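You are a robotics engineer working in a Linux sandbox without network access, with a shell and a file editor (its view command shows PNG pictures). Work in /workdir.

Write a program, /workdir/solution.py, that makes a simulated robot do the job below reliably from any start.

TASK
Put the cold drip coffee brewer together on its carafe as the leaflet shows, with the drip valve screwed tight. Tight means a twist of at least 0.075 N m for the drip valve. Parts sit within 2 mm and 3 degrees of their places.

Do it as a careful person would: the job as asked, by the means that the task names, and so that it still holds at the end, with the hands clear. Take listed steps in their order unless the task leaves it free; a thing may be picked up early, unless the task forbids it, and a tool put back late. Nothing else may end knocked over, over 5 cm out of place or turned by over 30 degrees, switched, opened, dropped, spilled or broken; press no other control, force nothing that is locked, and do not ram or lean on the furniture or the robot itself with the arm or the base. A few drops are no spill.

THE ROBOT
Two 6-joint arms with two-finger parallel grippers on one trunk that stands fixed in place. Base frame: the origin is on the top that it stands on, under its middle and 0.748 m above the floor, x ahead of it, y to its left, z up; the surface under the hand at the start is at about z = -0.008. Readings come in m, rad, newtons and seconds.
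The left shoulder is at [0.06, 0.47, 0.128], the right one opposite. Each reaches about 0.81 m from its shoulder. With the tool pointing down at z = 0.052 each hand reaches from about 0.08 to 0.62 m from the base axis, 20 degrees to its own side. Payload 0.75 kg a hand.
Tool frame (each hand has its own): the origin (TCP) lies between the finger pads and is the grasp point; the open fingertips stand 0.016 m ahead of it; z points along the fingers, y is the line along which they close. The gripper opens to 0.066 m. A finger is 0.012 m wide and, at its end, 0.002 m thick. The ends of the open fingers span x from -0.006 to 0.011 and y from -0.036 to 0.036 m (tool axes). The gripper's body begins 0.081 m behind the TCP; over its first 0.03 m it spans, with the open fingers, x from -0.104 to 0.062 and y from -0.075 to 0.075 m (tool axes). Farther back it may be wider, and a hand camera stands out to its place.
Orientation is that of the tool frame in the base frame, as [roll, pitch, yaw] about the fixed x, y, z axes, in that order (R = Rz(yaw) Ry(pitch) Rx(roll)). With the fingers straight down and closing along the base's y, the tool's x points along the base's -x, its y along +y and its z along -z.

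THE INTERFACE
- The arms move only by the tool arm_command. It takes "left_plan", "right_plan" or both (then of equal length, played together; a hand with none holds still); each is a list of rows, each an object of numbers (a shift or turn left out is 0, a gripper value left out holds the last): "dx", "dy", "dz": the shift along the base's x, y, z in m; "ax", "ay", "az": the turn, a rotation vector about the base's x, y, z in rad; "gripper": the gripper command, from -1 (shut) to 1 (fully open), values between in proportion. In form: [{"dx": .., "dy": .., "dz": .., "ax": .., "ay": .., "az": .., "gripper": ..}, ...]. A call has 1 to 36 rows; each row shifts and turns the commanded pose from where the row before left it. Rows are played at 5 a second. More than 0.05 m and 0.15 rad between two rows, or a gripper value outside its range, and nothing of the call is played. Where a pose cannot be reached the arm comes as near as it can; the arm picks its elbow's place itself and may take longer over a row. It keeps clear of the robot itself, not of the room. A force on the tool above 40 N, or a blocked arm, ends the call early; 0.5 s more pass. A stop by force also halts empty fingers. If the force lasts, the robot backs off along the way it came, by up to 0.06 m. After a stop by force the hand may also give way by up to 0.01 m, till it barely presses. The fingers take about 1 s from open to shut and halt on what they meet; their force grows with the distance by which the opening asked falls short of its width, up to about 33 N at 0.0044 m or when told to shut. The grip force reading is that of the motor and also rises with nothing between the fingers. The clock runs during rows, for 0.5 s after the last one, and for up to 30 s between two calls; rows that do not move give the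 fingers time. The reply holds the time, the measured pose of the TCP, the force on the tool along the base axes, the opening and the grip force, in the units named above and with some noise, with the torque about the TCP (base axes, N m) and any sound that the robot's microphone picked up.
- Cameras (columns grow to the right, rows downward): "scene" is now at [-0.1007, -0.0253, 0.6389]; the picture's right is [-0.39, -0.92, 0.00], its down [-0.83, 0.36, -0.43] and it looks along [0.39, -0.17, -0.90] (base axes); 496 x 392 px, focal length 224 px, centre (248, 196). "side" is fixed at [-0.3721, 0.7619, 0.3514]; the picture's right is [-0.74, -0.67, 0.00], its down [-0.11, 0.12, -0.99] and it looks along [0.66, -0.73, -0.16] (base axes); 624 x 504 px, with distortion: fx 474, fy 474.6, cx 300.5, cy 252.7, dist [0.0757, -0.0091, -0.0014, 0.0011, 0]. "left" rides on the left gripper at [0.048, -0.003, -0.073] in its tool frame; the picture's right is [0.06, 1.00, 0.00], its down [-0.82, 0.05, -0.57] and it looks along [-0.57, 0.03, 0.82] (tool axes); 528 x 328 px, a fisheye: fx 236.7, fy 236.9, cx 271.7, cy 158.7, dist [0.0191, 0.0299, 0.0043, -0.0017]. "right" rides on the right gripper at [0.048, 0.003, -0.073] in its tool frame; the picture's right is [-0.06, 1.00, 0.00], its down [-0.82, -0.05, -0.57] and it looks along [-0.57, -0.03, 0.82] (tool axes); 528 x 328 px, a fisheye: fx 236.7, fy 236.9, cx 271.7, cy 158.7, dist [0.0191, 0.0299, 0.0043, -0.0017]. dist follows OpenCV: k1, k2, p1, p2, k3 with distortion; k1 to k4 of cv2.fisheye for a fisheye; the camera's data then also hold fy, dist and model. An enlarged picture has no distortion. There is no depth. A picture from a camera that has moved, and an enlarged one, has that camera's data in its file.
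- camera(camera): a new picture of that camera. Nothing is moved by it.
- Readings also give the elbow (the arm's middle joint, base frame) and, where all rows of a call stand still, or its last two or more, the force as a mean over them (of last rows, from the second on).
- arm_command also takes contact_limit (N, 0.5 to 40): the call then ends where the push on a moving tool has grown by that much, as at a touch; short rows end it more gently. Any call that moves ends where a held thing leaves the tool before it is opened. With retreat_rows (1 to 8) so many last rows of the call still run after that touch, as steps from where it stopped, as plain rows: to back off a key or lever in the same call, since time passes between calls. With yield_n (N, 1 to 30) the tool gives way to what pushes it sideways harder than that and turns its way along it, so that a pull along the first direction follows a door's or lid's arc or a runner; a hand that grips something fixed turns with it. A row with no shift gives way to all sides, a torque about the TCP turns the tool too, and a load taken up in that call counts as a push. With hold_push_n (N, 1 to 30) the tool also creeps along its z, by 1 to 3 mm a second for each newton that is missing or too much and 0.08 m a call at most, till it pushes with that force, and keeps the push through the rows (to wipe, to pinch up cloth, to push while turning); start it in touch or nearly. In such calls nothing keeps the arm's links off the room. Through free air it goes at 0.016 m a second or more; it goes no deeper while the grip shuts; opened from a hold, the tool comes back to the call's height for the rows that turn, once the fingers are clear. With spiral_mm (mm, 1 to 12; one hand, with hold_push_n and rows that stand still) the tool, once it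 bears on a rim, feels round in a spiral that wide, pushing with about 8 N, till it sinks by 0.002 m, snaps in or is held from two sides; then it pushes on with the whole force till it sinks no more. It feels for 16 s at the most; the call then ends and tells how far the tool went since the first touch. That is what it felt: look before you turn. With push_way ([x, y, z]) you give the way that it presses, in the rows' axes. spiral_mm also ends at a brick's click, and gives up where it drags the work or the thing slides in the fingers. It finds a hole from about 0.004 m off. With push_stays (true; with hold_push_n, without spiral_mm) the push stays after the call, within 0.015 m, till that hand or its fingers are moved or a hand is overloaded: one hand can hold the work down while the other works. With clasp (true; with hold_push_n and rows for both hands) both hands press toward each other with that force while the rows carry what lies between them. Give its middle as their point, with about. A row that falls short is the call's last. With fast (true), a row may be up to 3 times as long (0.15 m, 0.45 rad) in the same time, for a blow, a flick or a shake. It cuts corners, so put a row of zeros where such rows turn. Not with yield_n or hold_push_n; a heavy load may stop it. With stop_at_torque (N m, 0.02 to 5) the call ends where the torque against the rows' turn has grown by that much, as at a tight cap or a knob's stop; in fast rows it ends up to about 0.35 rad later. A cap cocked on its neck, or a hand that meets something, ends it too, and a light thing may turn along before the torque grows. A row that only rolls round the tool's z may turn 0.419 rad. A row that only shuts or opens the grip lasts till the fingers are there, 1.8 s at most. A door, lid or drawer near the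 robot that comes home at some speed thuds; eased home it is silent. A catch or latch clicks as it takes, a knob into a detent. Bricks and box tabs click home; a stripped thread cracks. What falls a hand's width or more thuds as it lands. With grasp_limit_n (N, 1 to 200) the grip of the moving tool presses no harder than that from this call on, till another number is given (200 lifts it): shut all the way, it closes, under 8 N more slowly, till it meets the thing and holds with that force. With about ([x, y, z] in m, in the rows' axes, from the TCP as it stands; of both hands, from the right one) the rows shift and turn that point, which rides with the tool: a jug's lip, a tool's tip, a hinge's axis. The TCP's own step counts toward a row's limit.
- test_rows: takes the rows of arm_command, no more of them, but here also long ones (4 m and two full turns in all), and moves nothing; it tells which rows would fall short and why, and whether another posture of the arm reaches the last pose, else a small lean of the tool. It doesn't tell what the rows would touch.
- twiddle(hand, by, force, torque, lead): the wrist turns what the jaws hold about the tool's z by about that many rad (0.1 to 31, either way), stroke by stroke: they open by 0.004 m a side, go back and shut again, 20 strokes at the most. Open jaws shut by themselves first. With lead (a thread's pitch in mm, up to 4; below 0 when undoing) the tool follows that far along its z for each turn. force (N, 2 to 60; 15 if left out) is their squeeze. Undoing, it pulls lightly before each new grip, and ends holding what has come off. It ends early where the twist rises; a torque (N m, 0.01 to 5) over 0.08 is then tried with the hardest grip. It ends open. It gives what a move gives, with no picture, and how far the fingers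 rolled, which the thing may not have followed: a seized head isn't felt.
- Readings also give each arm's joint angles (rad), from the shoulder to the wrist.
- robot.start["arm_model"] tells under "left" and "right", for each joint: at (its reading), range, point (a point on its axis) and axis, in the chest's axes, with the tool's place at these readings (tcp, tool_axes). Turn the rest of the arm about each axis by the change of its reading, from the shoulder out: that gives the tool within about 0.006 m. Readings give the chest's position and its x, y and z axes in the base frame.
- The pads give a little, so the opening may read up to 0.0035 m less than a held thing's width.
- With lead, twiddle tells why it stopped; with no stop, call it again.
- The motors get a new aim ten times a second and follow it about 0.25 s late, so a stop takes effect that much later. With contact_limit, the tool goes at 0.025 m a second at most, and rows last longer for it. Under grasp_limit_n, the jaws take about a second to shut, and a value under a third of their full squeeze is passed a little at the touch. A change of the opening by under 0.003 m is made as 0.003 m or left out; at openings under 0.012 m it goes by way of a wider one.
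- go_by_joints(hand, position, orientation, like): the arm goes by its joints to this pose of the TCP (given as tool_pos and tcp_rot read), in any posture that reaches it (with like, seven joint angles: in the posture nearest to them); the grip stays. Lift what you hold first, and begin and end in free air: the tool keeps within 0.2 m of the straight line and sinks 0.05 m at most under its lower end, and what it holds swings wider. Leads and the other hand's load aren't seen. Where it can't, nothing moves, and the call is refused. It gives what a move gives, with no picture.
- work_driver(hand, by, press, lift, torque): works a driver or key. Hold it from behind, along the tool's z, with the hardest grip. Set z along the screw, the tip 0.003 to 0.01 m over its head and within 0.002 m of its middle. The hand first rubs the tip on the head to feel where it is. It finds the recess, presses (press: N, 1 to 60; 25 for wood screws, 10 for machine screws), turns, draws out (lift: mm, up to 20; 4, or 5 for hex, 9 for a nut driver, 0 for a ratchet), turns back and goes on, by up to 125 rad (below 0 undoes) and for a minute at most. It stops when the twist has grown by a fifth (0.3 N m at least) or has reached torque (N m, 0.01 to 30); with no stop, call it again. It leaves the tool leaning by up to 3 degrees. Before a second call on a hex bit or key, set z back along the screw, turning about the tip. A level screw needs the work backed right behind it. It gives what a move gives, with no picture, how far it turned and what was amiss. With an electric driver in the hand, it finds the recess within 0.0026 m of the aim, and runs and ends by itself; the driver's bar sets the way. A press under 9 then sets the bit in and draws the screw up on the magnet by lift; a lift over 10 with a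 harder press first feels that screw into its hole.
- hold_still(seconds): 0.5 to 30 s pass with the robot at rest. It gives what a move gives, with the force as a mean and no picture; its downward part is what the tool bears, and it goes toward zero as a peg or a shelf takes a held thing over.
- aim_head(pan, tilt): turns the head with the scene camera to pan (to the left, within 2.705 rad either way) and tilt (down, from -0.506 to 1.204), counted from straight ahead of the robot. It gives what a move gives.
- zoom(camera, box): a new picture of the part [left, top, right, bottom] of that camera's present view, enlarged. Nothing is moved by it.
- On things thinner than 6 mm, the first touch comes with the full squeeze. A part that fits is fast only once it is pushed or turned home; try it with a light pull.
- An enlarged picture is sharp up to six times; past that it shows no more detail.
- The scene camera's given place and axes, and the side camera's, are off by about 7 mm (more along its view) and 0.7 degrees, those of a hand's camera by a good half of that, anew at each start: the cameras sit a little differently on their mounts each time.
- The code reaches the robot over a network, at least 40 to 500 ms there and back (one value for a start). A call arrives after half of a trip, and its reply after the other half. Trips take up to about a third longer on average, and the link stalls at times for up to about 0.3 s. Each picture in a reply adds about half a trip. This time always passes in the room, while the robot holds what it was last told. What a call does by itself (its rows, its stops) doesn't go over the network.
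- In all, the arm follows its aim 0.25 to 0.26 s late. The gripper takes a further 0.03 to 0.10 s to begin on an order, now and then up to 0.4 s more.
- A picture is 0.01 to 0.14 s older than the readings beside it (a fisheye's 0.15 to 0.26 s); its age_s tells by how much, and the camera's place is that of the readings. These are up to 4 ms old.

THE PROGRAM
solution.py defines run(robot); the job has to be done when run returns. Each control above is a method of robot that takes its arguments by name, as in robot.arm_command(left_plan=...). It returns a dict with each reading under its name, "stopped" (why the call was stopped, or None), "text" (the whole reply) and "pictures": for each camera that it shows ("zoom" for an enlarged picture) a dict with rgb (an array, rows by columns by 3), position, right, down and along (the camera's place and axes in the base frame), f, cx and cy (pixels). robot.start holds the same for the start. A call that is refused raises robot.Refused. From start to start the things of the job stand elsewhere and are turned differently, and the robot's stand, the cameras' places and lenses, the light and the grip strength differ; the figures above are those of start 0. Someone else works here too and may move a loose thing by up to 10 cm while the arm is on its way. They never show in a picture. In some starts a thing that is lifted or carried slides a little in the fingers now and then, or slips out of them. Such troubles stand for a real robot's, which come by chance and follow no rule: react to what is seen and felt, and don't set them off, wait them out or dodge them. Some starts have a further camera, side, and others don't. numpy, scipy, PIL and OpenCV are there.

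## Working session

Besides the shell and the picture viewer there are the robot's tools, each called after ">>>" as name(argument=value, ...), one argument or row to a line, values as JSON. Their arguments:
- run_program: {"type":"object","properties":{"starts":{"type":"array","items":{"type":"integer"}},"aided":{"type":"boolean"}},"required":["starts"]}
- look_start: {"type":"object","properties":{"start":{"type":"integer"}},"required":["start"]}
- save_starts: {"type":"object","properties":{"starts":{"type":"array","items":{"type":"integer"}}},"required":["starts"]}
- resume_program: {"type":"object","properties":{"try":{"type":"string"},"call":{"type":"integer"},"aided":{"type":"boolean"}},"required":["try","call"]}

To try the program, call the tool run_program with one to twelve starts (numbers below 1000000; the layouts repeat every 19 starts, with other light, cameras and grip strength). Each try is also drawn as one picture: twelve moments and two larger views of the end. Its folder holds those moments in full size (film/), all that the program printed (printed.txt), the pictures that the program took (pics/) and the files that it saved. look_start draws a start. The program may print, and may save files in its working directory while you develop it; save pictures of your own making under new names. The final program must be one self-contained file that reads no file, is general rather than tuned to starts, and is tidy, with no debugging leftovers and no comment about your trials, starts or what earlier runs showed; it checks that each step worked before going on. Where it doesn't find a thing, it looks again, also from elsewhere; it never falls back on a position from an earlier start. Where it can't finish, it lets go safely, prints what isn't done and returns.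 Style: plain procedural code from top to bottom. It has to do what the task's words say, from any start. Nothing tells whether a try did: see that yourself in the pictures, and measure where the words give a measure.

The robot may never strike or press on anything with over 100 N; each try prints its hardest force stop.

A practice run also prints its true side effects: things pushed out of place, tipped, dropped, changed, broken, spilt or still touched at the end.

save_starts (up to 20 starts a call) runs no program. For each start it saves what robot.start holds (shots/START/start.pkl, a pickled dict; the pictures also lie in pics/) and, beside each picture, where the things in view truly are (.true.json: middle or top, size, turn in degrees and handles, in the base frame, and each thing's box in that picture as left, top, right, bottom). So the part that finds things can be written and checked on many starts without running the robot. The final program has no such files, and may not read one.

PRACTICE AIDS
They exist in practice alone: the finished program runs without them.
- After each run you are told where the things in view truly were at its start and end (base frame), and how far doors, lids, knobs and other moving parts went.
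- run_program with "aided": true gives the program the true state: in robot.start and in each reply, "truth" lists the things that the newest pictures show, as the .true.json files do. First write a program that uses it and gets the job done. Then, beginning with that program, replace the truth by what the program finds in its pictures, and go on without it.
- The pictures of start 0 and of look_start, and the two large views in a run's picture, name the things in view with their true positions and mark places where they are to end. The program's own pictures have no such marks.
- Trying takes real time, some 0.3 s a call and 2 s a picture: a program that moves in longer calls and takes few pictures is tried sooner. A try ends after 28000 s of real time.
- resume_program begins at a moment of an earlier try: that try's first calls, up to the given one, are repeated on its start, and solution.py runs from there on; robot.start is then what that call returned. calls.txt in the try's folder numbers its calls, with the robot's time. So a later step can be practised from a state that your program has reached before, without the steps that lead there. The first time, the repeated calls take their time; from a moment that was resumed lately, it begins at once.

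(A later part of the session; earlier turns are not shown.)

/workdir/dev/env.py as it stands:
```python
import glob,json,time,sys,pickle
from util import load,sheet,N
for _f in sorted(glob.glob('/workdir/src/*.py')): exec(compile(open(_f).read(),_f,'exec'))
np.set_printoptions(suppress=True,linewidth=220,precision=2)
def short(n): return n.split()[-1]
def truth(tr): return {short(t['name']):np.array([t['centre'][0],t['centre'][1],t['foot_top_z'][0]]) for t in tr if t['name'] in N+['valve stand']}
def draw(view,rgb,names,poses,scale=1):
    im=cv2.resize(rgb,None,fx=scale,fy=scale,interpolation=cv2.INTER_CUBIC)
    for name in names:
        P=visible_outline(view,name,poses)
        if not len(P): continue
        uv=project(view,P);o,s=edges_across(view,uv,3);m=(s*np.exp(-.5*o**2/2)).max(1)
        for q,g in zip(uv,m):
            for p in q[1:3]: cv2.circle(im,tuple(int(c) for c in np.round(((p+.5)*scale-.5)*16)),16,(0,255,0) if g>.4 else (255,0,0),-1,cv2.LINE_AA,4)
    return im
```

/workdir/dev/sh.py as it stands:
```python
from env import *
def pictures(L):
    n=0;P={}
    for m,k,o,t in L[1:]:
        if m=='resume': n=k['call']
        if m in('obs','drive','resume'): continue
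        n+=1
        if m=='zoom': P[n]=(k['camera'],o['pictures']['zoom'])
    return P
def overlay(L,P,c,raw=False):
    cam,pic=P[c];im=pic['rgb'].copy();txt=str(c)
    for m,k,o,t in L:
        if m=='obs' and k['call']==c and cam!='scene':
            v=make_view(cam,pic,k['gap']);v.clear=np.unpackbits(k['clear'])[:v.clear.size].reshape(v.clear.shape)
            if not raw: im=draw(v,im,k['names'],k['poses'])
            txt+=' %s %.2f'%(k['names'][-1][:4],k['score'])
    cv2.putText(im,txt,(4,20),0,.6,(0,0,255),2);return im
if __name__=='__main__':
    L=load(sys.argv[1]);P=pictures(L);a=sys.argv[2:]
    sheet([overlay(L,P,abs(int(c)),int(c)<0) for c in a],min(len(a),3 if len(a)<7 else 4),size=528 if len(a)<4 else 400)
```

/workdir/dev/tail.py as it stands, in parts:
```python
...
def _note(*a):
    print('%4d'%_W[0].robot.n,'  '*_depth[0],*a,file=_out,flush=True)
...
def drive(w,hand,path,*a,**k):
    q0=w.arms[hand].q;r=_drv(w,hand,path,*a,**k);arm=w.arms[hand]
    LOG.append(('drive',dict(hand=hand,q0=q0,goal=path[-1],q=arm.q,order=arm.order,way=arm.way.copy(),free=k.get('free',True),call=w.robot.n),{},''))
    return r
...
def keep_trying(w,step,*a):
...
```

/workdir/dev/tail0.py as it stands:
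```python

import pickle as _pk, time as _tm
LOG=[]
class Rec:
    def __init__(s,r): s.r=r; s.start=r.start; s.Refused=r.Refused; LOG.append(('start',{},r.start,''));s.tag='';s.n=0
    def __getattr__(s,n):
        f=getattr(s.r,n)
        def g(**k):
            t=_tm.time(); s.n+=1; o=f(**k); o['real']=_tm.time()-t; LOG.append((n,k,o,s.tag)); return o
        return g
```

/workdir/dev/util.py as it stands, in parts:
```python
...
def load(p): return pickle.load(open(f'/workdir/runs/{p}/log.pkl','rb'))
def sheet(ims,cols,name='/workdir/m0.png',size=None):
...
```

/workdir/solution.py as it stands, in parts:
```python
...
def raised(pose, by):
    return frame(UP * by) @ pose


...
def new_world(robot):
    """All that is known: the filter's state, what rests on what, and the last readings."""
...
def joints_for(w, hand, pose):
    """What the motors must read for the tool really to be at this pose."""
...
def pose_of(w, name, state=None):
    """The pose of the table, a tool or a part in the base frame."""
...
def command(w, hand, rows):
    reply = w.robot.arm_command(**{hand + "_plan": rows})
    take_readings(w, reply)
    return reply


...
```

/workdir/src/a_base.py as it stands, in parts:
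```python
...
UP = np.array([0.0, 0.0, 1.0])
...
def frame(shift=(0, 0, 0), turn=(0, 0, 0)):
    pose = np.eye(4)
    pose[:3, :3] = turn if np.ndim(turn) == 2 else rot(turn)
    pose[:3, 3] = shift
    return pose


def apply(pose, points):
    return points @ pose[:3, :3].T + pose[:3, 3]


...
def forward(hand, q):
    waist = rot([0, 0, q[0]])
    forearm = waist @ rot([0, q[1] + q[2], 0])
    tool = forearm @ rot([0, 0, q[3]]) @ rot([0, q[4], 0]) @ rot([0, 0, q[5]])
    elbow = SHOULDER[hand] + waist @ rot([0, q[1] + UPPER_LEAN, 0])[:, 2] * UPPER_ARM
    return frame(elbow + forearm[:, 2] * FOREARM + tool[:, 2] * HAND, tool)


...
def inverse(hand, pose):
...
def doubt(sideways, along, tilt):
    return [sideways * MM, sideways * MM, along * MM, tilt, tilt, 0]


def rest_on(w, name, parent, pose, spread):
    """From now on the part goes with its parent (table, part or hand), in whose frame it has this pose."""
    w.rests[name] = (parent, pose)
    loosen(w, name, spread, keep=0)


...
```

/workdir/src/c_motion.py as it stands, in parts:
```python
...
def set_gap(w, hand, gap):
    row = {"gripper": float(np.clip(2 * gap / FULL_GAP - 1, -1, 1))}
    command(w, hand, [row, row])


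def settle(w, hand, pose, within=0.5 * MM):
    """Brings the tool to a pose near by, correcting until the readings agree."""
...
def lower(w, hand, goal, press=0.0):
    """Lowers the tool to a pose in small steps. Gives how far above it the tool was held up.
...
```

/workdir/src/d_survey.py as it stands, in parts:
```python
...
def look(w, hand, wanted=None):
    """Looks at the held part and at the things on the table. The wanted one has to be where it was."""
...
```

```bash
cd /workdir; grep -n '!!' runs/012_start1/trace.txt; sed -n "/STEP ('fit_part', 'spreader')/,\$p" runs/012_start1/trace.txt | grep -v 'set_gap 66\|travel' | sed 's/cara+coll+bask+filt/stack/' | cut -c1-120
```

```text
 193  STEP ('fit_part', 'spreader')
 193  pick right spreader
 196    obs spre 0.90 d [-0.1 -0.1 0.1] on table [391.4 -60.2 -0.1] ax [-0.0 0.0]
 197    settle [-0.2 0.6 -0.8][-0.4 0.3 0.1] n=1
 198    obs spre 0.88 d [-0.0 0.1 -0.2] on table [391.3 -60.1 -0.1] ax [-0.0 0.0]
 205    settle [0.4 0.2 -0.1][0.0 -0.2 0.5] n=6
 209    lower [-0.7 -0.8 -0.1][-0.1 0.3 -0.2] n=4
 210    set_gap 0.0->47.6 n=1
 211    obs spre 0.85 d [-0.0 -0.3 -0.1] on right [0.5 -0.1 -0.1] ax [-0.3 0.2]
 213    obs spre 0.85 d [-0.0 0.0 -0.0] on right [0.5 -0.1 -0.1] ax [-0.3 0.2]
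 213  put_on right spreader
 215    obs spre 0.83 d [0.1 -0.1 0.1] on right [0.5 -0.0 -0.2] ax [-0.3 0.0]
 215    obs stack 0.82 d [0.2 -0.3 -0.5] on basket [-0.6 0.1 1.1] ax [-0.2 -0.2]
 215    obs tank 0.74 d [0.1 0.1 0.2] on table [192.3 -220.5 -0.1] ax [-0.0 -0.1]
 217    settle [0.2 -0.2 0.4][-0.3 -0.1 0.1] n=2
 218    obs spre 0.80 d [0.0 -0.0 0.0] on right [0.5 -0.0 -0.2] ax [-0.3 -0.1]
 218    obs tank 0.73 d [-0.1 0.1 0.1] on table [192.3 -220.5 -0.1] ax [-0.0 -0.1]
 218    obs stack 0.81 d [-0.0 0.2 0.2] on basket [-0.6 0.1 1.1] ax [-0.2 -0.2]
 220    settle [-0.4 -0.2 -0.3][0.0 -0.0 0.0] n=2
 225    lower [0.1 -0.4 -0.8][0.0 -0.1 -0.4] n=5
 226    obs spre 0.84 d [-0.1 0.0 -0.0] on right [0.5 -0.0 -0.2] ax [-0.2 0.1]
 226    obs tank 0.64 d [0.0 0.1 0.0] on table [192.3 -220.5 -0.1] ax [-0.0 -0.1]
 226    obs stack 0.87 d [-0.0 -0.0 -0.0] on basket [-0.6 0.1 1.1] ax [-0.2 -0.2]
 226    let_go right basket
 227      set_gap 61.0->60.6 n=1
 230    obs cara+coll+bask+spre+filt 0.84 d [0.1 -0.0 -0.1] on basket [-0.6 0.1 1.0] ax [-0.2 -0.2]
 230    obs tank 0.71 d [-0.0 -0.1 0.1] on table [192.3 -220.5 -0.1] ax [-0.0 -0.1]
 230  STEP ('fit_part', 'tank')
 230  pick right tank
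 233    obs tank 0.65 d [-0.2 0.1 0.2] on table [192.2 -220.5 -0.1] ax [-0.0 -0.1]
 233    obs lid 0.80 d [-0.1 0.3 0.1] on table [31.2 -160.6 0.0] ax [-0.0 0.0]
 233    obs cara+coll+bask+spre+filt 0.66 d [0.5 0.0 0.3] on basket [-0.6 0.1 1.0] ax [-0.2 -0.2]
 236    settle [-0.8 -0.5 0.4][0.3 0.4 0.1] n=3
 237    obs tank 0.70 d [0.1 -0.4 -0.0] on table [192.1 -221.0 -0.1] ax [-0.0 -0.1]
 237    obs lid 0.80 d [0.0 -0.2 0.0] on table [31.2 -160.6 0.1] ax [-0.0 0.0]
 237    obs cara+coll+bask+spre+filt 0.70 d [0.0 -0.1 0.1] on basket [-0.6 0.1 1.0] ax [-0.2 -0.2]
 244    settle [-0.3 -0.9 0.1][-0.2 -0.3 0.0] n=6
 250    lower [0.1 0.1 0.9][0.2 0.1 -0.2] n=6
 251    set_gap 0.0->61.2 n=1
 252    obs tank 0.70 d [0.1 0.2 -0.3] on right [0.0 -0.0 1.2] ax [-0.1 -0.0]
 254    obs tank 0.71 d [-0.1 0.1 -0.0] on right [0.0 -0.0 1.2] ax [-0.1 -0.0]
 254    obs lid 0.65 d [0.1 0.2 0.0] on table [31.2 -160.6 0.1] ax [-0.0 0.0]
 254    obs cara+coll+bask+spre+filt 0.66 d [0.1 0.1 0.2] on basket [-0.6 0.1 1.0] ax [-0.2 -0.2]
 254  put_on right tank
 256    obs tank 0.72 d [0.0 -0.0 0.0] on right [0.0 -0.0 1.2] ax [-0.1 -0.0]
 256    obs cara+coll+bask+spre+filt 0.66 d [0.0 -0.0 0.4] on basket [-0.6 0.1 1.0] ax [-0.2 -0.2]
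 256    obs stan+valv 0.82 d [-0.8 1.1 -0.4] on stand [-0.4 0.0 3.6] ax [-0.5 -0.4]
 260    settle [0.4 0.2 -0.3][-0.1 0.1 -0.3] n=4
 261    obs tank 0.71 d [0.0 0.0 0.0] on right [0.0 -0.0 1.2] ax [-0.1 -0.0]
 261    obs lid 0.81 d [-0.1 -0.1 0.2] on table [31.1 -160.5 0.1] ax [-0.0 0.0]
 261    obs cara+coll+bask+spre+filt 0.53 d [-0.4 0.5 -0.1] on basket [-0.6 0.1 1.0] ax [-0.2 -0.2]
 267    settle [0.4 0.1 0.5][0.2 -0.3 0.3] n=6
 274    lower [0.2 -0.0 0.1][0.2 -0.2 -0.1] n=7
 275    obs tank 0.72 d [-0.2 -0.1 0.0] on right [0.0 -0.0 1.1] ax [0.0 -0.0]
 275    obs cara+coll+bask+spre+filt 0.63 d [0.0 0.2 -0.0] on basket [-0.6 0.1 1.0] ax [-0.2 -0.2]
 275    let_go right collar
 279    obs cara+coll+bask+spre+filt+tank 0.64 d [0.1 0.2 0.4] on collar [-0.1 -0.0 14.2] ax [-0.0 0.0]
 279    obs lid 0.78 d [-0.0 -0.3 0.2] on table [31.1 -160.6 0.1] ax [0.0 0.0]
 279  STEP ('fit_part', 'lid')
 279  pick right lid
 283    obs lid 0.83 d [-0.0 0.3 -0.2] on table [31.0 -160.5 0.1] ax [-0.0 -0.0]
 285    settle [-0.3 0.7 -1.3][0.3 0.0 0.0] n=2
 286    obs lid 0.85 d [0.1 0.1 -0.1] on table [31.1 -160.4 0.1] ax [-0.0 -0.0]
 287    set_gap 42.0->42.0 n=1
 291    settle [-0.1 0.4 -0.7][0.2 0.1 0.2] n=4
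 295    lower [-0.6 -0.7 0.1][-0.0 0.1 -0.3] n=4
 296    set_gap 0.0->22.4 n=1
 297    obs lid 0.86 d [0.5 -0.5 0.0] on right [-1.2 -0.0 -0.8] ax [-0.1 0.1]
 299    obs lid 0.86 d [0.1 0.1 -0.0] on right [-1.2 -0.0 -0.8] ax [0.1 0.0]
 299  put_on right lid
 302    obs lid 0.80 d [0.0 -0.1 0.0] on right [-1.2 -0.0 -0.8] ax [0.1 -0.2]
 302    obs cara+coll+bask+spre+filt+tank 0.57 d [0.1 0.1 -0.0] on collar [0.0 0.1 14.6] ax [-0.1 -0.1]
 302    obs stan+valv 0.82 d [0.2 -0.3 0.2] on stand [-0.4 -0.0 3.7] ax [-0.5 -0.4]
 304    settle [0.3 -0.8 0.0][-0.1 -0.1 -0.0] n=2
 305    obs lid 0.79 d [0.0 0.0 -0.0] on right [-1.2 -0.0 -0.8] ax [-0.0 0.0]
 305    obs stan+valv 0.85 d [-0.0 -0.1 0.1] on stand [-0.4 -0.0 3.7] ax [-0.5 -0.4]
 305    obs cara+coll+bask+spre+filt+tank 0.73 d [0.3 0.1 0.4] on collar [0.0 0.1 14.7] ax [-0.1 -0.1]
 311    settle [0.1 -0.3 0.8][0.1 -0.0 -0.1] n=6
 316    lower [0.5 0.2 -0.8][0.1 -0.0 -0.1] n=5
 317    obs lid 0.81 d [-0.1 -0.1 0.1] on right [-1.2 0.0 -0.9] ax [0.2 -0.1]
 317    obs cara+coll+bask+spre+filt+tank 0.72 d [-0.3 -0.2 0.2] on collar [0.1 0.1 14.7] ax [-0.1 -0.1]
 317    let_go right tank
 318      set_gap 38.0->38.2 n=1
 321    obs cara+coll+bask+spre+filt+tank+lid 0.77 d [0.5 0.6 -0.4] on tank [0.3 -0.0 98.2] ax [0.3 0.0]
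 321  STEP ('fit_part', 'valve')
 321  pick right valve
 324    obs stan+valv 0.87 d [-0.9 1.1 -0.2] on stand [-1.1 0.9 3.8] ax [-0.4 -0.7]
 326    settle [-0.2 0.2 -0.7][0.1 -0.0 0.1] n=2
 327    obs stan+valv 0.85 d [-0.0 0.0 -0.3] on stand [-1.1 1.2 3.8] ax [-0.6 -0.8]
 328    set_gap 40.0->40.0 n=1
 334    settle [-0.3 -0.6 0.2][0.2 -0.1 -0.2] n=6
 339    lower [0.1 0.0 0.6][0.1 0.0 -0.1] n=5
 340    set_gap 0.0->20.4 n=1
 341    obs stan 0.85 d [0.1 0.1 0.2] on table [276.4 -463.0 0.0] ax [-0.0 -0.0]
 343    obs valv 0.80 d [0.9 -1.0 0.2] on right [-0.3 -0.1 -0.1] ax [-0.7 0.9]
 343    obs stan 0.91 d [-1.0 -0.4 0.1] on table [276.1 -463.0 0.0] ax [-0.0 -0.0]
 343  put_on right valve
 345    obs valv 0.62 d [-2.1 -1.3 -0.1] on right [-0.5 -0.2 0.1] ax [0.8 0.6]
 345    obs cara+coll+bask+spre+filt+tank+lid 0.70 d [0.0 -0.0 0.1] on tank [0.1 -0.1 98.0] ax [0.2 0.0]
 345    obs stan 0.80 d [-1.6 -0.1 -0.1] on table [275.8 -463.1 0.0] ax [-0.0 -0.0]
 351    settle [-0.1 0.2 -0.5][0.0 -0.0 -0.3] n=6
 352    obs valv 0.81 d [5.3 1.9 -0.1] on right [-0.3 -0.2 0.3] ax [-2.7 0.6]
 352    obs stan 0.82 d [0.0 0.4 -0.2] on table [275.7 -463.0 0.0] ax [-0.0 -0.0]
 352    obs cara+coll+bask+spre+filt+tank+lid 0.80 d [-0.1 -0.2 0.5] on tank [0.1 -0.0 98.1] ax [0.2 0.0]
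 358    settle [0.3 -0.4 0.2][-0.2 -0.0 -0.0] n=6
 372    lower [-0.1 0.0 -1.6][-0.1 0.1 0.1] n=14
 373    obs stan 0.84 d [-0.3 -0.0 -0.0] on table [275.7 -463.0 0.0] ax [-0.0 -0.0]
 373    obs cara+coll+bask+spre+filt+tank+lid 0.71 d [-1.1 -0.2 0.2] on tank [-0.3 -0.0 98.5] ax [0.2 0.0]
 373  STEP ('g',)
 373  screw_in
```

View /workdir/runs/012_start1/film.png

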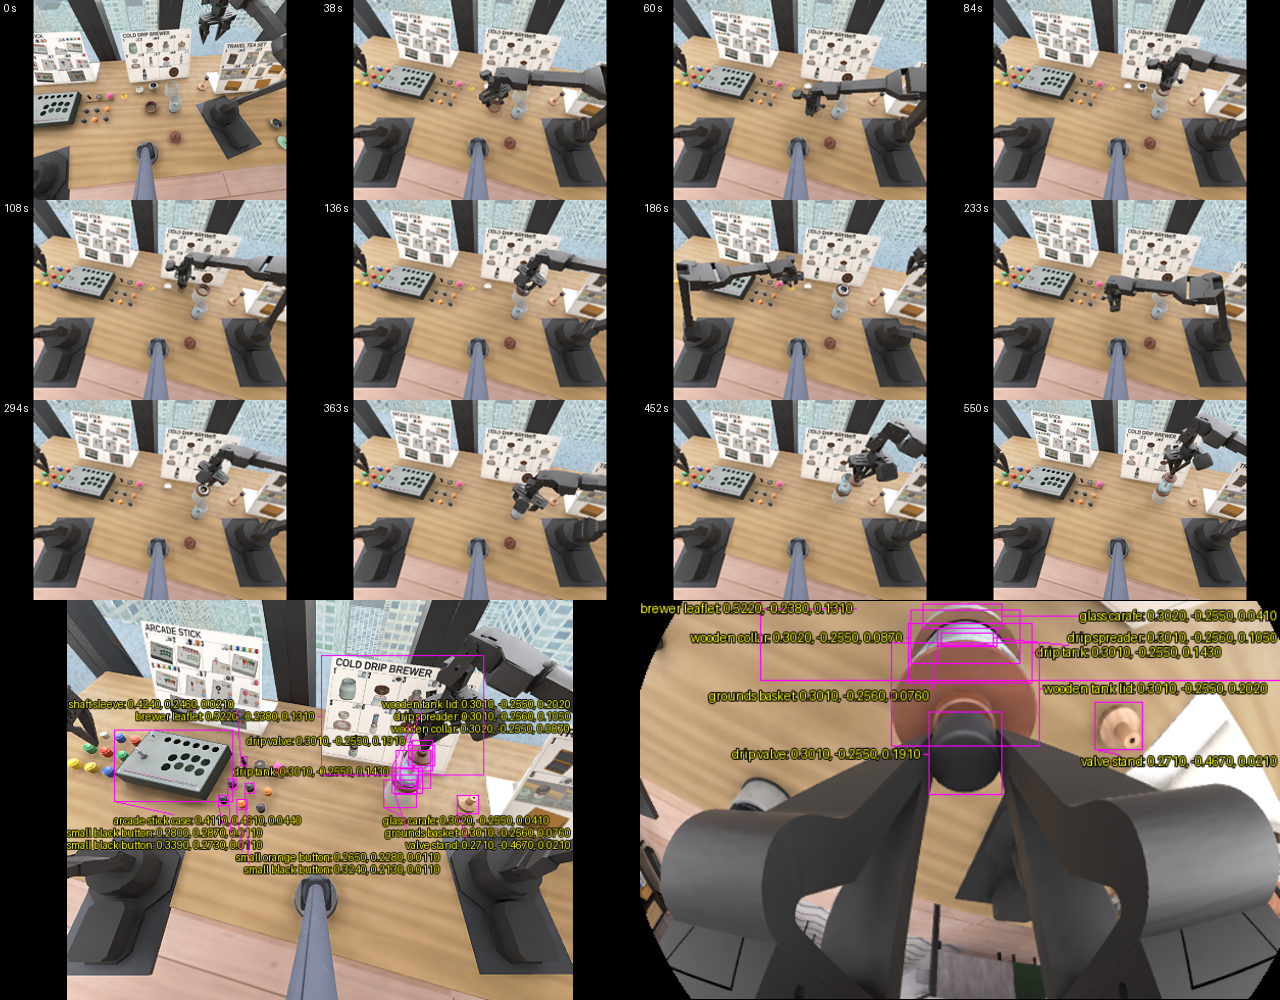

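```bash
cd /workdir/dev && python - <<'EOF'
from sh import *
L=load('012_start1');P=pictures(L)
ims=[cv2.resize(overlay(L,P,c,r)[250:480,170:370],None,fx=2,fy=2,interpolation=cv2.INTER_CUBIC) for r in (0,1) for c in (341,343,345,352)]
sheet(ims,4)
for c in (327,341,343,345,352,373):
    o=[o for n,k,o,t in L if n not in('obs','drive')][c];print(c,[(t['tilt'],t['foot_top_z']) for t in o['truth'] if t['name']=='drip valve'])
print([(short(t['name']),t['foot_top_z'],t['tilt']) for t in o['truth'][:8]])
EOF
cat > x1.py <<'EOF'
def tr(o,t=''):
    T={x['name'].split()[-1]:x for x in o.get('truth',[])};w=_W[0]
    _note(t,'z%.1f'%(o['right_tool_pos'][2]*1000),'roll %.2f'%o['right_joint angles'][6],o['right_wrist_force'],o['right_wrist_torque'],'gap',o['right_finger_gap'],[T[n]['yaw'] for n in('valve','lid','tank','collar','carafe') if n in T],[(T[n]['foot_top_z'][0],T[n]['tilt']) for n in('valve','tank') if n in T],o['stopped'] or '',o.get('sound',''))
def _run(robot):
    w=new_world(robot);keep_trying(w,screw_in);exp(w)
EOF
cd .. && (echo "RESUME=('012_start1',('g',))"; cat src/*.py dev/tail0.py dev/tail.py dev/x1.py -) > solution.py <<'EOF'
def exp(w):
    h='right';arm=w.arms[h];w.robot.camera(camera='scene')
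    tr(command(w,h,[{'dx':0}]))
    for i in range(3):
        drive(w,h,[joints_for(w,h,raised(pose_of(w,h),-.003))],free=False);tr(LOG[-2][2],'down')
    o=w.robot.twiddle(hand=h,by=6.3,force=20,lead=2,torque=.08);tr(o);_note(o['text'].split('head pan')[1],o['time_s'],o['real'])
    o=w.robot.twiddle(hand=h,by=20,force=20,lead=2,torque=.1);tr(o);_note(o['text'].split('head pan')[1],o['time_s'],o['real'],[k for k in o if not k.startswith('left')])
EOF
```

```text
327 [(1, [0.003, 0.106])]
341 [(1, [0.003, 0.106])]
343 [(1, [0.062, 0.166])]
345 [(1, [0.249, 0.352])]
352 [(2, [0.228, 0.332])]
373 [(2, [0.139, 0.243])]
[('carafe', [-0.001, 0.084], 0), ('collar', [0.076, 0.099], 0), ('basket', [0.05, 0.102], 0), ('filter', [0.053, 0.093], 0), ('spreader', [0.096, 0.113], 0), ('tank', [0.09, 0.196], 0), ('lid', [0.189, 0.215], 0), ('valve', [0.139, 0.243], 2)]
```

View /workdir/m0.png

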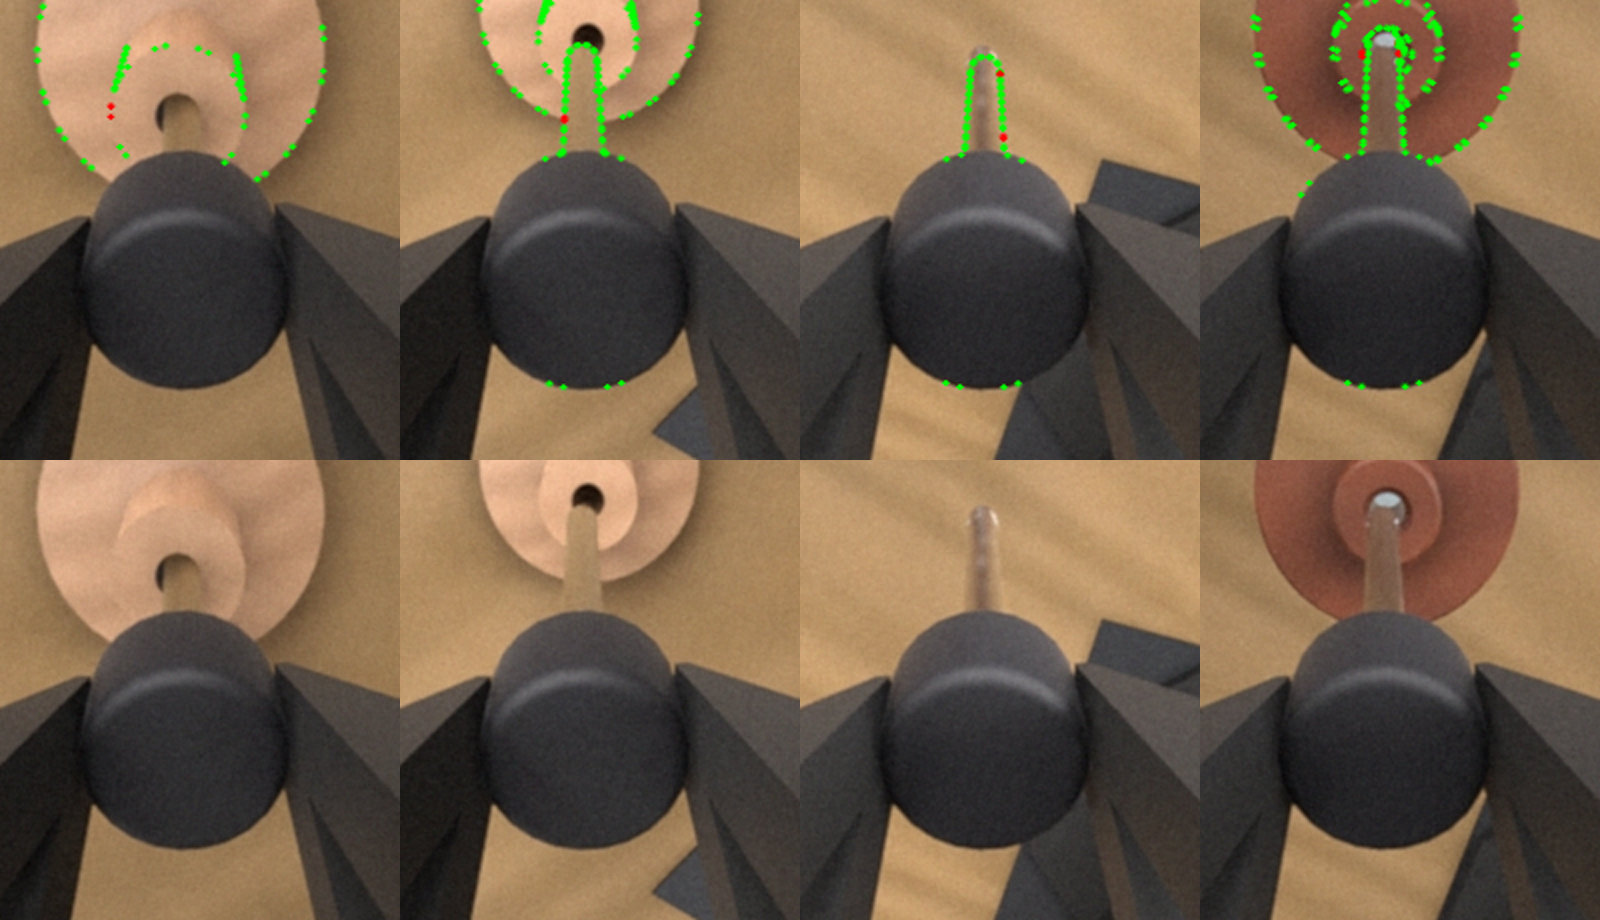

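>>> resume_program(
  try="012_start1",
  call=373,
  aided=true,
)

```text
start 1: the program crashed; ended at 550 s after 0 calls; force stops 0; side effects: wj valve is still touched; picture: runs/013_start1/film.png
truly, at the start (base frame, m): glass carafe middle [0.302, -0.255, 0.041], turned 84.0 degrees; wooden collar middle [0.238, -0.096, 0.01], turned -61.0 degrees; grounds basket middle [0.362, -0.151, 0.025], turned 119.0 degrees; mesh filter middle [0.373, 0.045, 0.019], turned -122.0 degrees; drip spreader middle [0.388, -0.063, 0.007], turned 115.0 degrees; drip tank middle [0.188, -0.223, 0.052], turned -110.0 degrees; wooden tank lid middle [0.027, -0.163, 0.012], turned -34.0 degrees; drip valve middle [0.271, -0.466, 0.054], turned 93.0 degrees; arcade stick case middle [0.411, 0.461, 0.044], turned -104.0 degrees; small black button middle [0.339, 0.273, 0.011], turned 76.0 degrees; small black button middle [0.28, 0.287, 0.011], turned 76.0 degrees; shaft sleeve middle [0.424, 0.246, 0.021], turned 76.0 degrees; valve stand middle [0.272, -0.466, 0.021], turned -87.0 degrees; small black button middle [0.324, 0.213, 0.011], turned 76.0 degrees; arcade stick leaflet middle [0.705, 0.388, 0.131], turned -104.0 degrees; dust washer middle [0.41, 0.19, 0.02], turned 76.0 degrees
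truly, at the end (base frame, m): glass carafe middle [0.302, -0.255, 0.041], turned 84.0 degrees; wooden collar middle [0.302, -0.255, 0.087], turned -69.0 degrees; grounds basket middle [0.301, -0.256, 0.076], turned 180.0 degrees; mesh filter middle [0.301, -0.255, 0.073], turned 98.0 degrees; drip spreader middle [0.301, -0.256, 0.105], turned 145.0 degrees; drip tank middle [0.301, -0.255, 0.143], turned -50.0 degrees; wooden tank lid middle [0.301, -0.255, 0.202], turned 127.0 degrees; drip valve middle [0.301, -0.255, 0.191], turned 163.0 degrees; brewer leaflet middle [0.522, -0.238, 0.131], turned -102.0 degrees; valve stand middle [0.271, -0.467, 0.021], turned -87.0 degrees; arcade stick case middle [0.411, 0.461, 0.044], turned -104.0 degrees; small black button middle [0.28, 0.287, 0.011], turned 76.0 degrees; small black button middle [0.339, 0.273, 0.011], turned 76.0 degrees; small orange button middle [0.265, 0.228, 0.011], turned 76.0 degrees; small black button middle [0.324, 0.213, 0.011], turned 76.0 degrees; shaft sleeve middle [0.424, 0.246, 0.021], turned 76.0 degrees
Traceback (most recent call last):
  File "solution.py", line 1024, in run
    try: _run(Rec(robot))
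         ~~~~^^^^^^^^^^^^
  File "solution.py", line 1044, in _run
    w=new_world(robot);keep_trying(w,screw_in);exp(w)
  File "solution.py", line 178, in new_world
    arm.mount = inv(forward(hand, arm.q)) @ given_camera(robot.start["pictures"][hand])
                                                         ~~~~~~~~~~~~~~~~~~~~~~~^^^^^^
KeyError: 'left'

During handling of the above exception, another exception occurred:

Traceback (most recent call last):
  File "solution.py", line 1026, in run
    _pk.dump(LOG,open('log.pkl','wb'));w=_W[0];r=w.robot;w.robot=None;_pk.dump(w,open('world.pkl','wb'));print('real %.0f s, calls %.0f s'%(_tm.time()-t,sum(o.get('real',0) for n,k,o,t in LOG)))
                                                 ^^^^^^^
AttributeError: 'NoneType' object has no attribute 'robot'
```

```bash
cd /workdir; cat runs/013*/trace.txt
```

```text
(no output)
```

```bash
cd /workdir && python - <<'EOF'
s=open('dev/tail.py').read()
s=s.replace("    try: _run(Rec(robot))","    r=Rec(robot)\n    if RESUME: r.start={**r.start,'pictures':_pk.load(open('/workdir/runs/%s/log.pkl'%RESUME[0],'rb'))[0][2]['pictures']}\n    try: _run(r)")
open('dev/tail.py','w').write(s)
e=open('solution.py').read();open('dev/e.py','w').write(e[e.index('def exp(w)'):])
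EOF
cat > dev/e.sh <<'EOF'
cd /workdir; (echo "RESUME=$1"; cat src/*.py dev/tail0.py dev/tail.py dev/x1.py dev/e.py) > solution.py; python -m py_compile solution.py
EOF
sh dev/e.sh "('012_start1',('g',))"
```

```text
(no output)
```

>>> resume_program(
  try="012_start1",
  call=373,
  aided=true,
)

```text
start 1: the program ran to its end; ended at 648 s after 7 calls; force stops 0; side effects: none; picture: runs/014_start1/film.png
truly, at the start (base frame, m): glass carafe middle [0.302, -0.255, 0.041], turned 84.0 degrees; wooden collar middle [0.238, -0.096, 0.01], turned -61.0 degrees; grounds basket middle [0.362, -0.151, 0.025], turned 119.0 degrees; mesh filter middle [0.373, 0.045, 0.019], turned -122.0 degrees; drip spreader middle [0.388, -0.063, 0.007], turned 115.0 degrees; drip tank middle [0.188, -0.223, 0.052], turned -110.0 degrees; wooden tank lid middle [0.027, -0.163, 0.012], turned -34.0 degrees; drip valve middle [0.271, -0.466, 0.054], turned 93.0 degrees; arcade stick case middle [0.411, 0.461, 0.044], turned -104.0 degrees; small black button middle [0.339, 0.273, 0.011], turned 76.0 degrees; small black button middle [0.28, 0.287, 0.011], turned 76.0 degrees; shaft sleeve middle [0.424, 0.246, 0.021], turned 76.0 degrees; valve stand middle [0.272, -0.466, 0.021], turned -87.0 degrees; small black button middle [0.324, 0.213, 0.011], turned 76.0 degrees; arcade stick leaflet middle [0.705, 0.388, 0.131], turned -104.0 degrees; dust washer middle [0.41, 0.19, 0.02], turned 76.0 degrees
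truly, at the end (base frame, m): glass carafe middle [0.3, -0.264, 0.041], turned 69.0 degrees; wooden collar middle [0.299, -0.263, 0.087], turned -87.0 degrees; grounds basket middle [0.299, -0.263, 0.076], turned 161.0 degrees; drip spreader middle [0.299, -0.264, 0.105], turned 126.0 degrees; drip tank middle [0.299, -0.263, 0.143], turned 60.0 degrees; wooden tank lid middle [0.298, -0.263, 0.202], turned -125.0 degrees; drip valve middle [0.299, -0.263, 0.183], turned -26.0 degrees; brewer leaflet middle [0.522, -0.238, 0.131], turned -102.0 degrees; valve stand middle [0.271, -0.467, 0.021], turned -87.0 degrees; arcade stick case middle [0.411, 0.461, 0.044], turned -104.0 degrees; small black button middle [0.28, 0.287, 0.011], turned 76.0 degrees; small black button middle [0.339, 0.273, 0.011], turned 76.0 degrees; small orange button middle [0.265, 0.228, 0.011], turned 76.0 degrees; small black button middle [0.324, 0.213, 0.011], turned 76.0 degrees; shaft sleeve middle [0.424, 0.246, 0.021], turned 76.0 degrees; small black button middle [0.251, 0.169, 0.011], turned 76.0 degrees
real 257 s, calls 256 s
```

```bash
cd /workdir; cat runs/014*/trace.txt
```

```text
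 373  STEP ('g',)
 373  screw_in
 375   z247.2 roll -2.79 [10.2, 9.5, 7.1] [-0.27, 0.15, -0.02] gap 0.0204 [163.0, 127.0, -50.0, -69.0, 84.0] [(0.139, 2), (0.09, 0)]  
 376  down z244.4 roll -2.79 [10.7, 10.0, 7.2] [-0.24, 0.19, -0.01] gap 0.0204 [163.0, 127.0, -50.0, -69.0, 84.0] [(0.136, 2), (0.09, 0)]  
 377  down z242.6 roll -2.79 [9.7, 8.0, 6.3] [-0.25, 0.23, -0.03] gap 0.0204 [163.0, 127.0, -50.0, -69.0, 84.0] [(0.135, 2), (0.09, 0)]  
 378  down z241.3 roll -2.79 [8.6, 8.4, 7.7] [-0.4, 0.21, 0.0] gap 0.0204 [164.0, 128.0, -50.0, -69.0, 84.0] [(0.134, 0), (0.09, 0)]  
 379   z239.6 roll 0.36 [5.0, 3.0, 2.7] [0.06, 0.0, 0.0] gap 0.0328 [163.0, 67.0, -109.0, -86.0, 69.0] [(0.133, 0), (0.09, 0)]  
 379  , tilt: [0.0, 1.038]
fingers rolled: 6.301
strokes: 3 574.4 79.39385652542114
 380   z236.7 roll 2.58 [2.4, 3.2, 1.5] [0.15, -0.25, 0.03] gap 0.066 [-26.0, -125.0, 60.0, -87.0, 69.0] [(0.132, 0), (0.09, 0)]  
 380  , tilt: [0.0, 1.038]
fingers rolled: 9.617
strokes: 8 647.7 164.5668444633484 ['stopped', 'text', 'time_s', 'right_tool_pos', 'right_tcp_rot', 'right_wrist_force', 'right_mean force', 'right_wrist_torque', 'right_finger_gap', 'right_gripper_force', 'right_joint angles', 'right_elbow', 'chest position', 'chest axes', 'head pan, tilt', 'fingers rolled', 'strokes', 'truth', 'pictures', 'real']
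```

```bash
cd /workdir && cat > dev/e.py <<'EOF'
def exp(w):
    h='right';arm=w.arms[h];w.robot.camera(camera='scene')
    lower(w,h,raised(pose_of(w,h),-.005),.003)
    arm.held=None;rest_on(w,'valve','tank',frame(UP*.044),doubt(.7,1,.01))
    set_gap(w,h,.04);look(w,h)
    R=pose_of(w,h);yaw=np.arctan2(-R[0,1],R[1,1])
    def G(): return frame(apply(pose_of(w,'valve'),UP*.087),UP*yaw)@frame(UP*.016,[0,np.pi,0])
    settle(w,h,G());look(w,h)
    def roll(a,t):
        n=int(abs(a)/.4)+1;z=forward(h,arm.order)[:3,2]*a/n
        o=command(w,h,[dict(ax=z[0],ay=z[1],az=z[2])]*n+[{'dx':0}]);arm.order=arm.order+[0,0,0,0,0,a]
        tr(o,t+' lag %.0f'%((arm.order[5]-arm.q[5])*1000))
    def push(d):
        o=command(w,h,[dict(dz=-d/2)]*2);arm.order=inverse(h,raised(forward(h,arm.order),-d));tr(o,'push')
    roll(.3,'free');roll(-.3,'free')
    for k in range(3):
        set_gap(w,h,0);push(.006 if k<2 else .012)
        for a in ([2.75,2.75],[2,1.5,1,.5,.5],[.3]*12)[k]:
            roll(a,'turn')
            if abs(arm.twist)>.16: break
        push(-.006 if k<2 else -.012)
        set_gap(w,h,.04)
        if k<2: roll(-2.75-arm.q[5],'back');look(w,h);settle(w,h,G())
    look(w,h)
EOF
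sh dev/e.sh "('012_start1',('g',))"
```

```text
(no output)
```

>>> resume_program(
  try="012_start1",
  call=373,
  aided=true,
)

```text
start 1: the program ran to its end; ended at 625 s after 52 calls; force stops 0; side effects: none; picture: runs/015_start1/film.png
truly, at the start (base frame, m): glass carafe middle [0.302, -0.255, 0.041], turned 84.0 degrees; wooden collar middle [0.238, -0.096, 0.01], turned -61.0 degrees; grounds basket middle [0.362, -0.151, 0.025], turned 119.0 degrees; mesh filter middle [0.373, 0.045, 0.019], turned -122.0 degrees; drip spreader middle [0.388, -0.063, 0.007], turned 115.0 degrees; drip tank middle [0.188, -0.223, 0.052], turned -110.0 degrees; wooden tank lid middle [0.027, -0.163, 0.012], turned -34.0 degrees; drip valve middle [0.271, -0.466, 0.054], turned 93.0 degrees; arcade stick case middle [0.411, 0.461, 0.044], turned -104.0 degrees; small black button middle [0.339, 0.273, 0.011], turned 76.0 degrees; small black button middle [0.28, 0.287, 0.011], turned 76.0 degrees; shaft sleeve middle [0.424, 0.246, 0.021], turned 76.0 degrees; valve stand middle [0.272, -0.466, 0.021], turned -87.0 degrees; small black button middle [0.324, 0.213, 0.011], turned 76.0 degrees; arcade stick leaflet middle [0.705, 0.388, 0.131], turned -104.0 degrees; dust washer middle [0.41, 0.19, 0.02], turned 76.0 degrees
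truly, at the end (base frame, m): glass carafe middle [0.301, -0.25, 0.041], turned 78.0 degrees; wooden collar middle [0.301, -0.25, 0.087], turned -79.0 degrees; grounds basket middle [0.301, -0.25, 0.076], turned 170.0 degrees; drip spreader middle [0.302, -0.25, 0.105], turned 135.0 degrees; drip tank middle [0.301, -0.25, 0.143], turned -66.0 degrees; wooden tank lid middle [0.3, -0.25, 0.202], turned 111.0 degrees; drip valve middle [0.301, -0.25, 0.183], turned 49.0 degrees; brewer leaflet middle [0.522, -0.238, 0.131], turned -102.0 degrees; valve stand middle [0.271, -0.467, 0.021], turned -87.0 degrees; arcade stick case middle [0.411, 0.461, 0.044], turned -104.0 degrees; small black button middle [0.28, 0.287, 0.011], turned 76.0 degrees; small black button middle [0.339, 0.273, 0.011], turned 76.0 degrees; small orange button middle [0.265, 0.228, 0.011], turned 76.0 degrees; small black button middle [0.324, 0.213, 0.011], turned 76.0 degrees; shaft sleeve middle [0.424, 0.246, 0.021], turned 76.0 degrees; small black button middle [0.251, 0.169, 0.011], turned 76.0 degrees
real 215 s, calls 209 s
```

```bash
cd /workdir; grep -v 'obs stan' runs/015*/trace.txt | sed 's/\.0\b//g'
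```

```text
 373  STEP ('g',)
 373  screw_in
 377  lower [-0.3 0.1 -0.5][0.1 -0.1 0] n=3
 378  set_gap 40->40.4 n=1
 379  obs cara+coll+bask+spre+filt+tank+lid+valv 0.67 d [-0.3 0 -0.8] on tank [0.2 0.2 43.3] ax [-0.2 -0.2]
 383  settle [-0.2 -0.2 -0.1][0.1 -0.2 0.1] n=4
 384  obs cara+coll+bask+spre+filt+tank+lid+valv 0.70 d [-0.1 -0.2 -0.2] on tank [0.3 0.2 43.3] ax [-0.3 -0.1]
 385  free lag 10 z236.8 roll -2.49 [-6.3, -4.7, -4.4] [0.19, -0.17, 0.02] gap 0.0404 [164, 126, -51, -69, 84] [(0.134, 0), (0.09, 0)]  
 386  free lag -7 z236.6 roll -2.77 [-8.2, -7, -8.7] [0.27, -0.19, -0.05] gap 0.0404 [164, 126, -51, -69, 84] [(0.134, 0), (0.09, 0)]  
 387  set_gap 0->20.4 n=1
 388  push z236 roll -2.78 [5, 4.4, 18.6] [-0.34, 0.31, -0.05] gap 0.0204 [164, 126, -51, -69, 84] [(0.134, 0), (0.09, 0)]  
 389  turn lag 1 z234.7 roll -0.03 [5.7, 4.2, 16.1] [-0.24, 0.38, 0.03] gap 0.0204 [7, 124, -53, -69, 84] [(0.133, 0), (0.09, 0)]  
 390  turn lag -0 z234.4 roll 2.72 [-6, -3.1, 0.2] [-0.04, -0.23, 0.05] gap 0.0204 [-150, 121, -55, -71, 84] [(0.133, 1), (0.09, 1)]  
 391  push z234.8 roll 2.72 [-8.8, -5.4, -3.4] [0.2, -0.37, 0.06] gap 0.0204 [-150, 121, -56, -71, 84] [(0.133, 0), (0.09, 0)]  
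 392  set_gap 40->40.4 n=1
 393  back lag -5 z236.3 roll -2.75 [-7.7, -6.9, -8.1] [0.29, -0.25, -0.04] gap 0.0404 [-150, 121, -56, -71, 84] [(0.133, 0), (0.09, 0)]  
 394  obs cara+coll+bask+spre+filt+tank+lid+valv 0.69 d [-0.2 0.4 -0.3] on tank [0.4 0.1 43] ax [-0.3 -0.1]
 395  settle [0.5 -0.1 -0.3][-0 0.1 -0] n=1
 396  set_gap 0->20.4 n=1
 397  push z235.4 roll -2.78 [6.3, 3.8, 18.9] [-0.37, 0.34, 0.03] gap 0.0204 [-150, 120, -57, -71, 84] [(0.133, 0), (0.09, 0)]  
 398  turn lag 7 z235.1 roll -0.79 [4.9, 4.6, 17.6] [-0.38, 0.34, 0.03] gap 0.0204 [95, 119, -58, -72, 83] [(0.133, 1), (0.09, 1)]  
 399  turn lag 0 z234.4 roll 0.72 [0.5, 0.5, 10.2] [-0.02, -0.13, 0.03] gap 0.0204 [9, 117, -60, -74, 80] [(0.133, 2), (0.089, 2)]  
 400  turn lag -4 z234.3 roll 1.72 [-4.9, -5, 2.8] [-0.1, 0.02, 0.07] gap 0.0204 [-48, 115, -61, -76, 80] [(0.133, 2), (0.09, 2)]  
 401  turn lag -3 z234.1 roll 2.22 [-7.8, -6.6, 0.3] [0.11, -0.25, 0.07] gap 0.0204 [-77, 115, -62, -76, 80] [(0.132, 2), (0.089, 2)]  
 402  turn lag -1 z233.9 roll 2.72 [-4.6, -2.5, 1.8] [-0.12, 0.1, 0.04] gap 0.0204 [-106, 115, -62, -76, 80] [(0.132, 1), (0.089, 1)]  
 403  push z234.6 roll 2.72 [-9.9, -6.6, -3.2] [0.33, -0.27, 0.03] gap 0.0204 [-106, 115, -62, -76, 80] [(0.133, 1), (0.09, 1)]  
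 404  set_gap 40->40.4 n=1
 405  back lag -6 z235.6 roll -2.75 [-7.9, -9.1, -8] [0.2, -0.24, -0.05] gap 0.0404 [-106, 115, -62, -76, 80] [(0.132, 0), (0.09, 0)]  
 406  obs cara+coll+bask+spre+filt+tank+lid+valv 0.60 d [0.5 2.5 -0.8] on tank [0.5 0.2 42.8] ax [-0.4 -0.1]
 408  settle [0 -0 0.1][-0 -0.1 0.3] n=2
 409  set_gap 0->20.4 n=1
 410  push z235.7 roll -2.79 [4.2, 3.5, 25.4] [-0.42, 0.24, -0.04] gap 0.0204 [-105, 115, -62, -76, 80] [(0.132, 1), (0.09, 1)]  
 411  turn lag 14 z235.5 roll -2.50 [0.5, 0.6, 19.6] [-0.55, 0.02, 0.09] gap 0.0204 [-122, 113, -64, -76, 80] [(0.132, 1), (0.09, 1)]  
 412  turn lag 19 z234.9 roll -2.20 [3.7, 3.6, 22.5] [-0.7, 0.21, 0.09] gap 0.0206 [-139, 112, -65, -77, 79] [(0.132, 1), (0.09, 1)]  
 413  turn lag 15 z234.8 roll -1.90 [0, 0.7, 18.7] [-0.47, -0.02, 0.08] gap 0.0206 [-156, 112, -65, -77, 79] [(0.132, 1), (0.09, 1)]  
 414  turn lag 12 z234.6 roll -1.60 [0.7, 0.6, 19.9] [-0.29, 0.34, 0.09] gap 0.0206 [-174, 112, -65, -77, 79] [(0.132, 0), (0.09, 0)]  
 415  turn lag 15 z234.5 roll -1.30 [3.5, 1.9, 24] [-0.51, 0.46, 0.1] gap 0.0206 [169, 112, -65, -78, 79] [(0.132, 0), (0.09, 0)]  
 416  turn lag 12 z234.3 roll -1.00 [3.1, 3.7, 22.3] [-0.43, 0.39, 0.1] gap 0.0206 [151, 112, -65, -78, 79] [(0.132, 0), (0.09, 0)]  
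 417  turn lag 14 z234 roll -0.70 [4.5, 3.2, 22.4] [-0.35, 0.43, 0.07] gap 0.0204 [134, 112, -65, -78, 79] [(0.132, 1), (0.09, 1)]  
 418  turn lag 12 z233.7 roll -0.40 [2.7, 3.7, 20.3] [-0.25, 0.23, 0.06] gap 0.0204 [117, 112, -65, -78, 79] [(0.132, 1), (0.09, 1)]  
 419  turn lag 9 z233.7 roll -0.09 [4.3, 4.4, 22] [-0.2, 0.3, 0.08] gap 0.0204 [100, 111, -65, -78, 78] [(0.132, 1), (0.09, 1)]  
 420  turn lag 7 z233.6 roll 0.21 [1.9, 1.4, 15.6] [-0.34, -0.03, 0.08] gap 0.0204 [84, 111, -66, -78, 78] [(0.132, 1), (0.09, 1)]  
 421  turn lag 7 z233.4 roll 0.51 [-1.5, -0.3, 12.1] [-0.07, -0.29, 0.04] gap 0.0204 [67, 111, -66, -78, 78] [(0.132, 1), (0.089, 1)]  
 422  turn lag 0 z233.3 roll 0.81 [-0.1, -1.5, 13.2] [-0.07, -0.2, 0.06] gap 0.0204 [49, 111, -66, -79, 78] [(0.132, 2), (0.089, 2)]  
 423  push z234.8 roll 0.82 [-9, -8.1, -3.4] [0.23, -0.34, 0.05] gap 0.0204 [49, 111, -66, -79, 78] [(0.133, 1), (0.091, 1)]  
 424  set_gap 40->40.4 n=1
 425  obs cara+coll+bask+spre+filt+tank+lid+valv 0.76 d [-1 4.1 -0.5] on tank [0.3 0.1 42.6] ax [-0.4 0]
```

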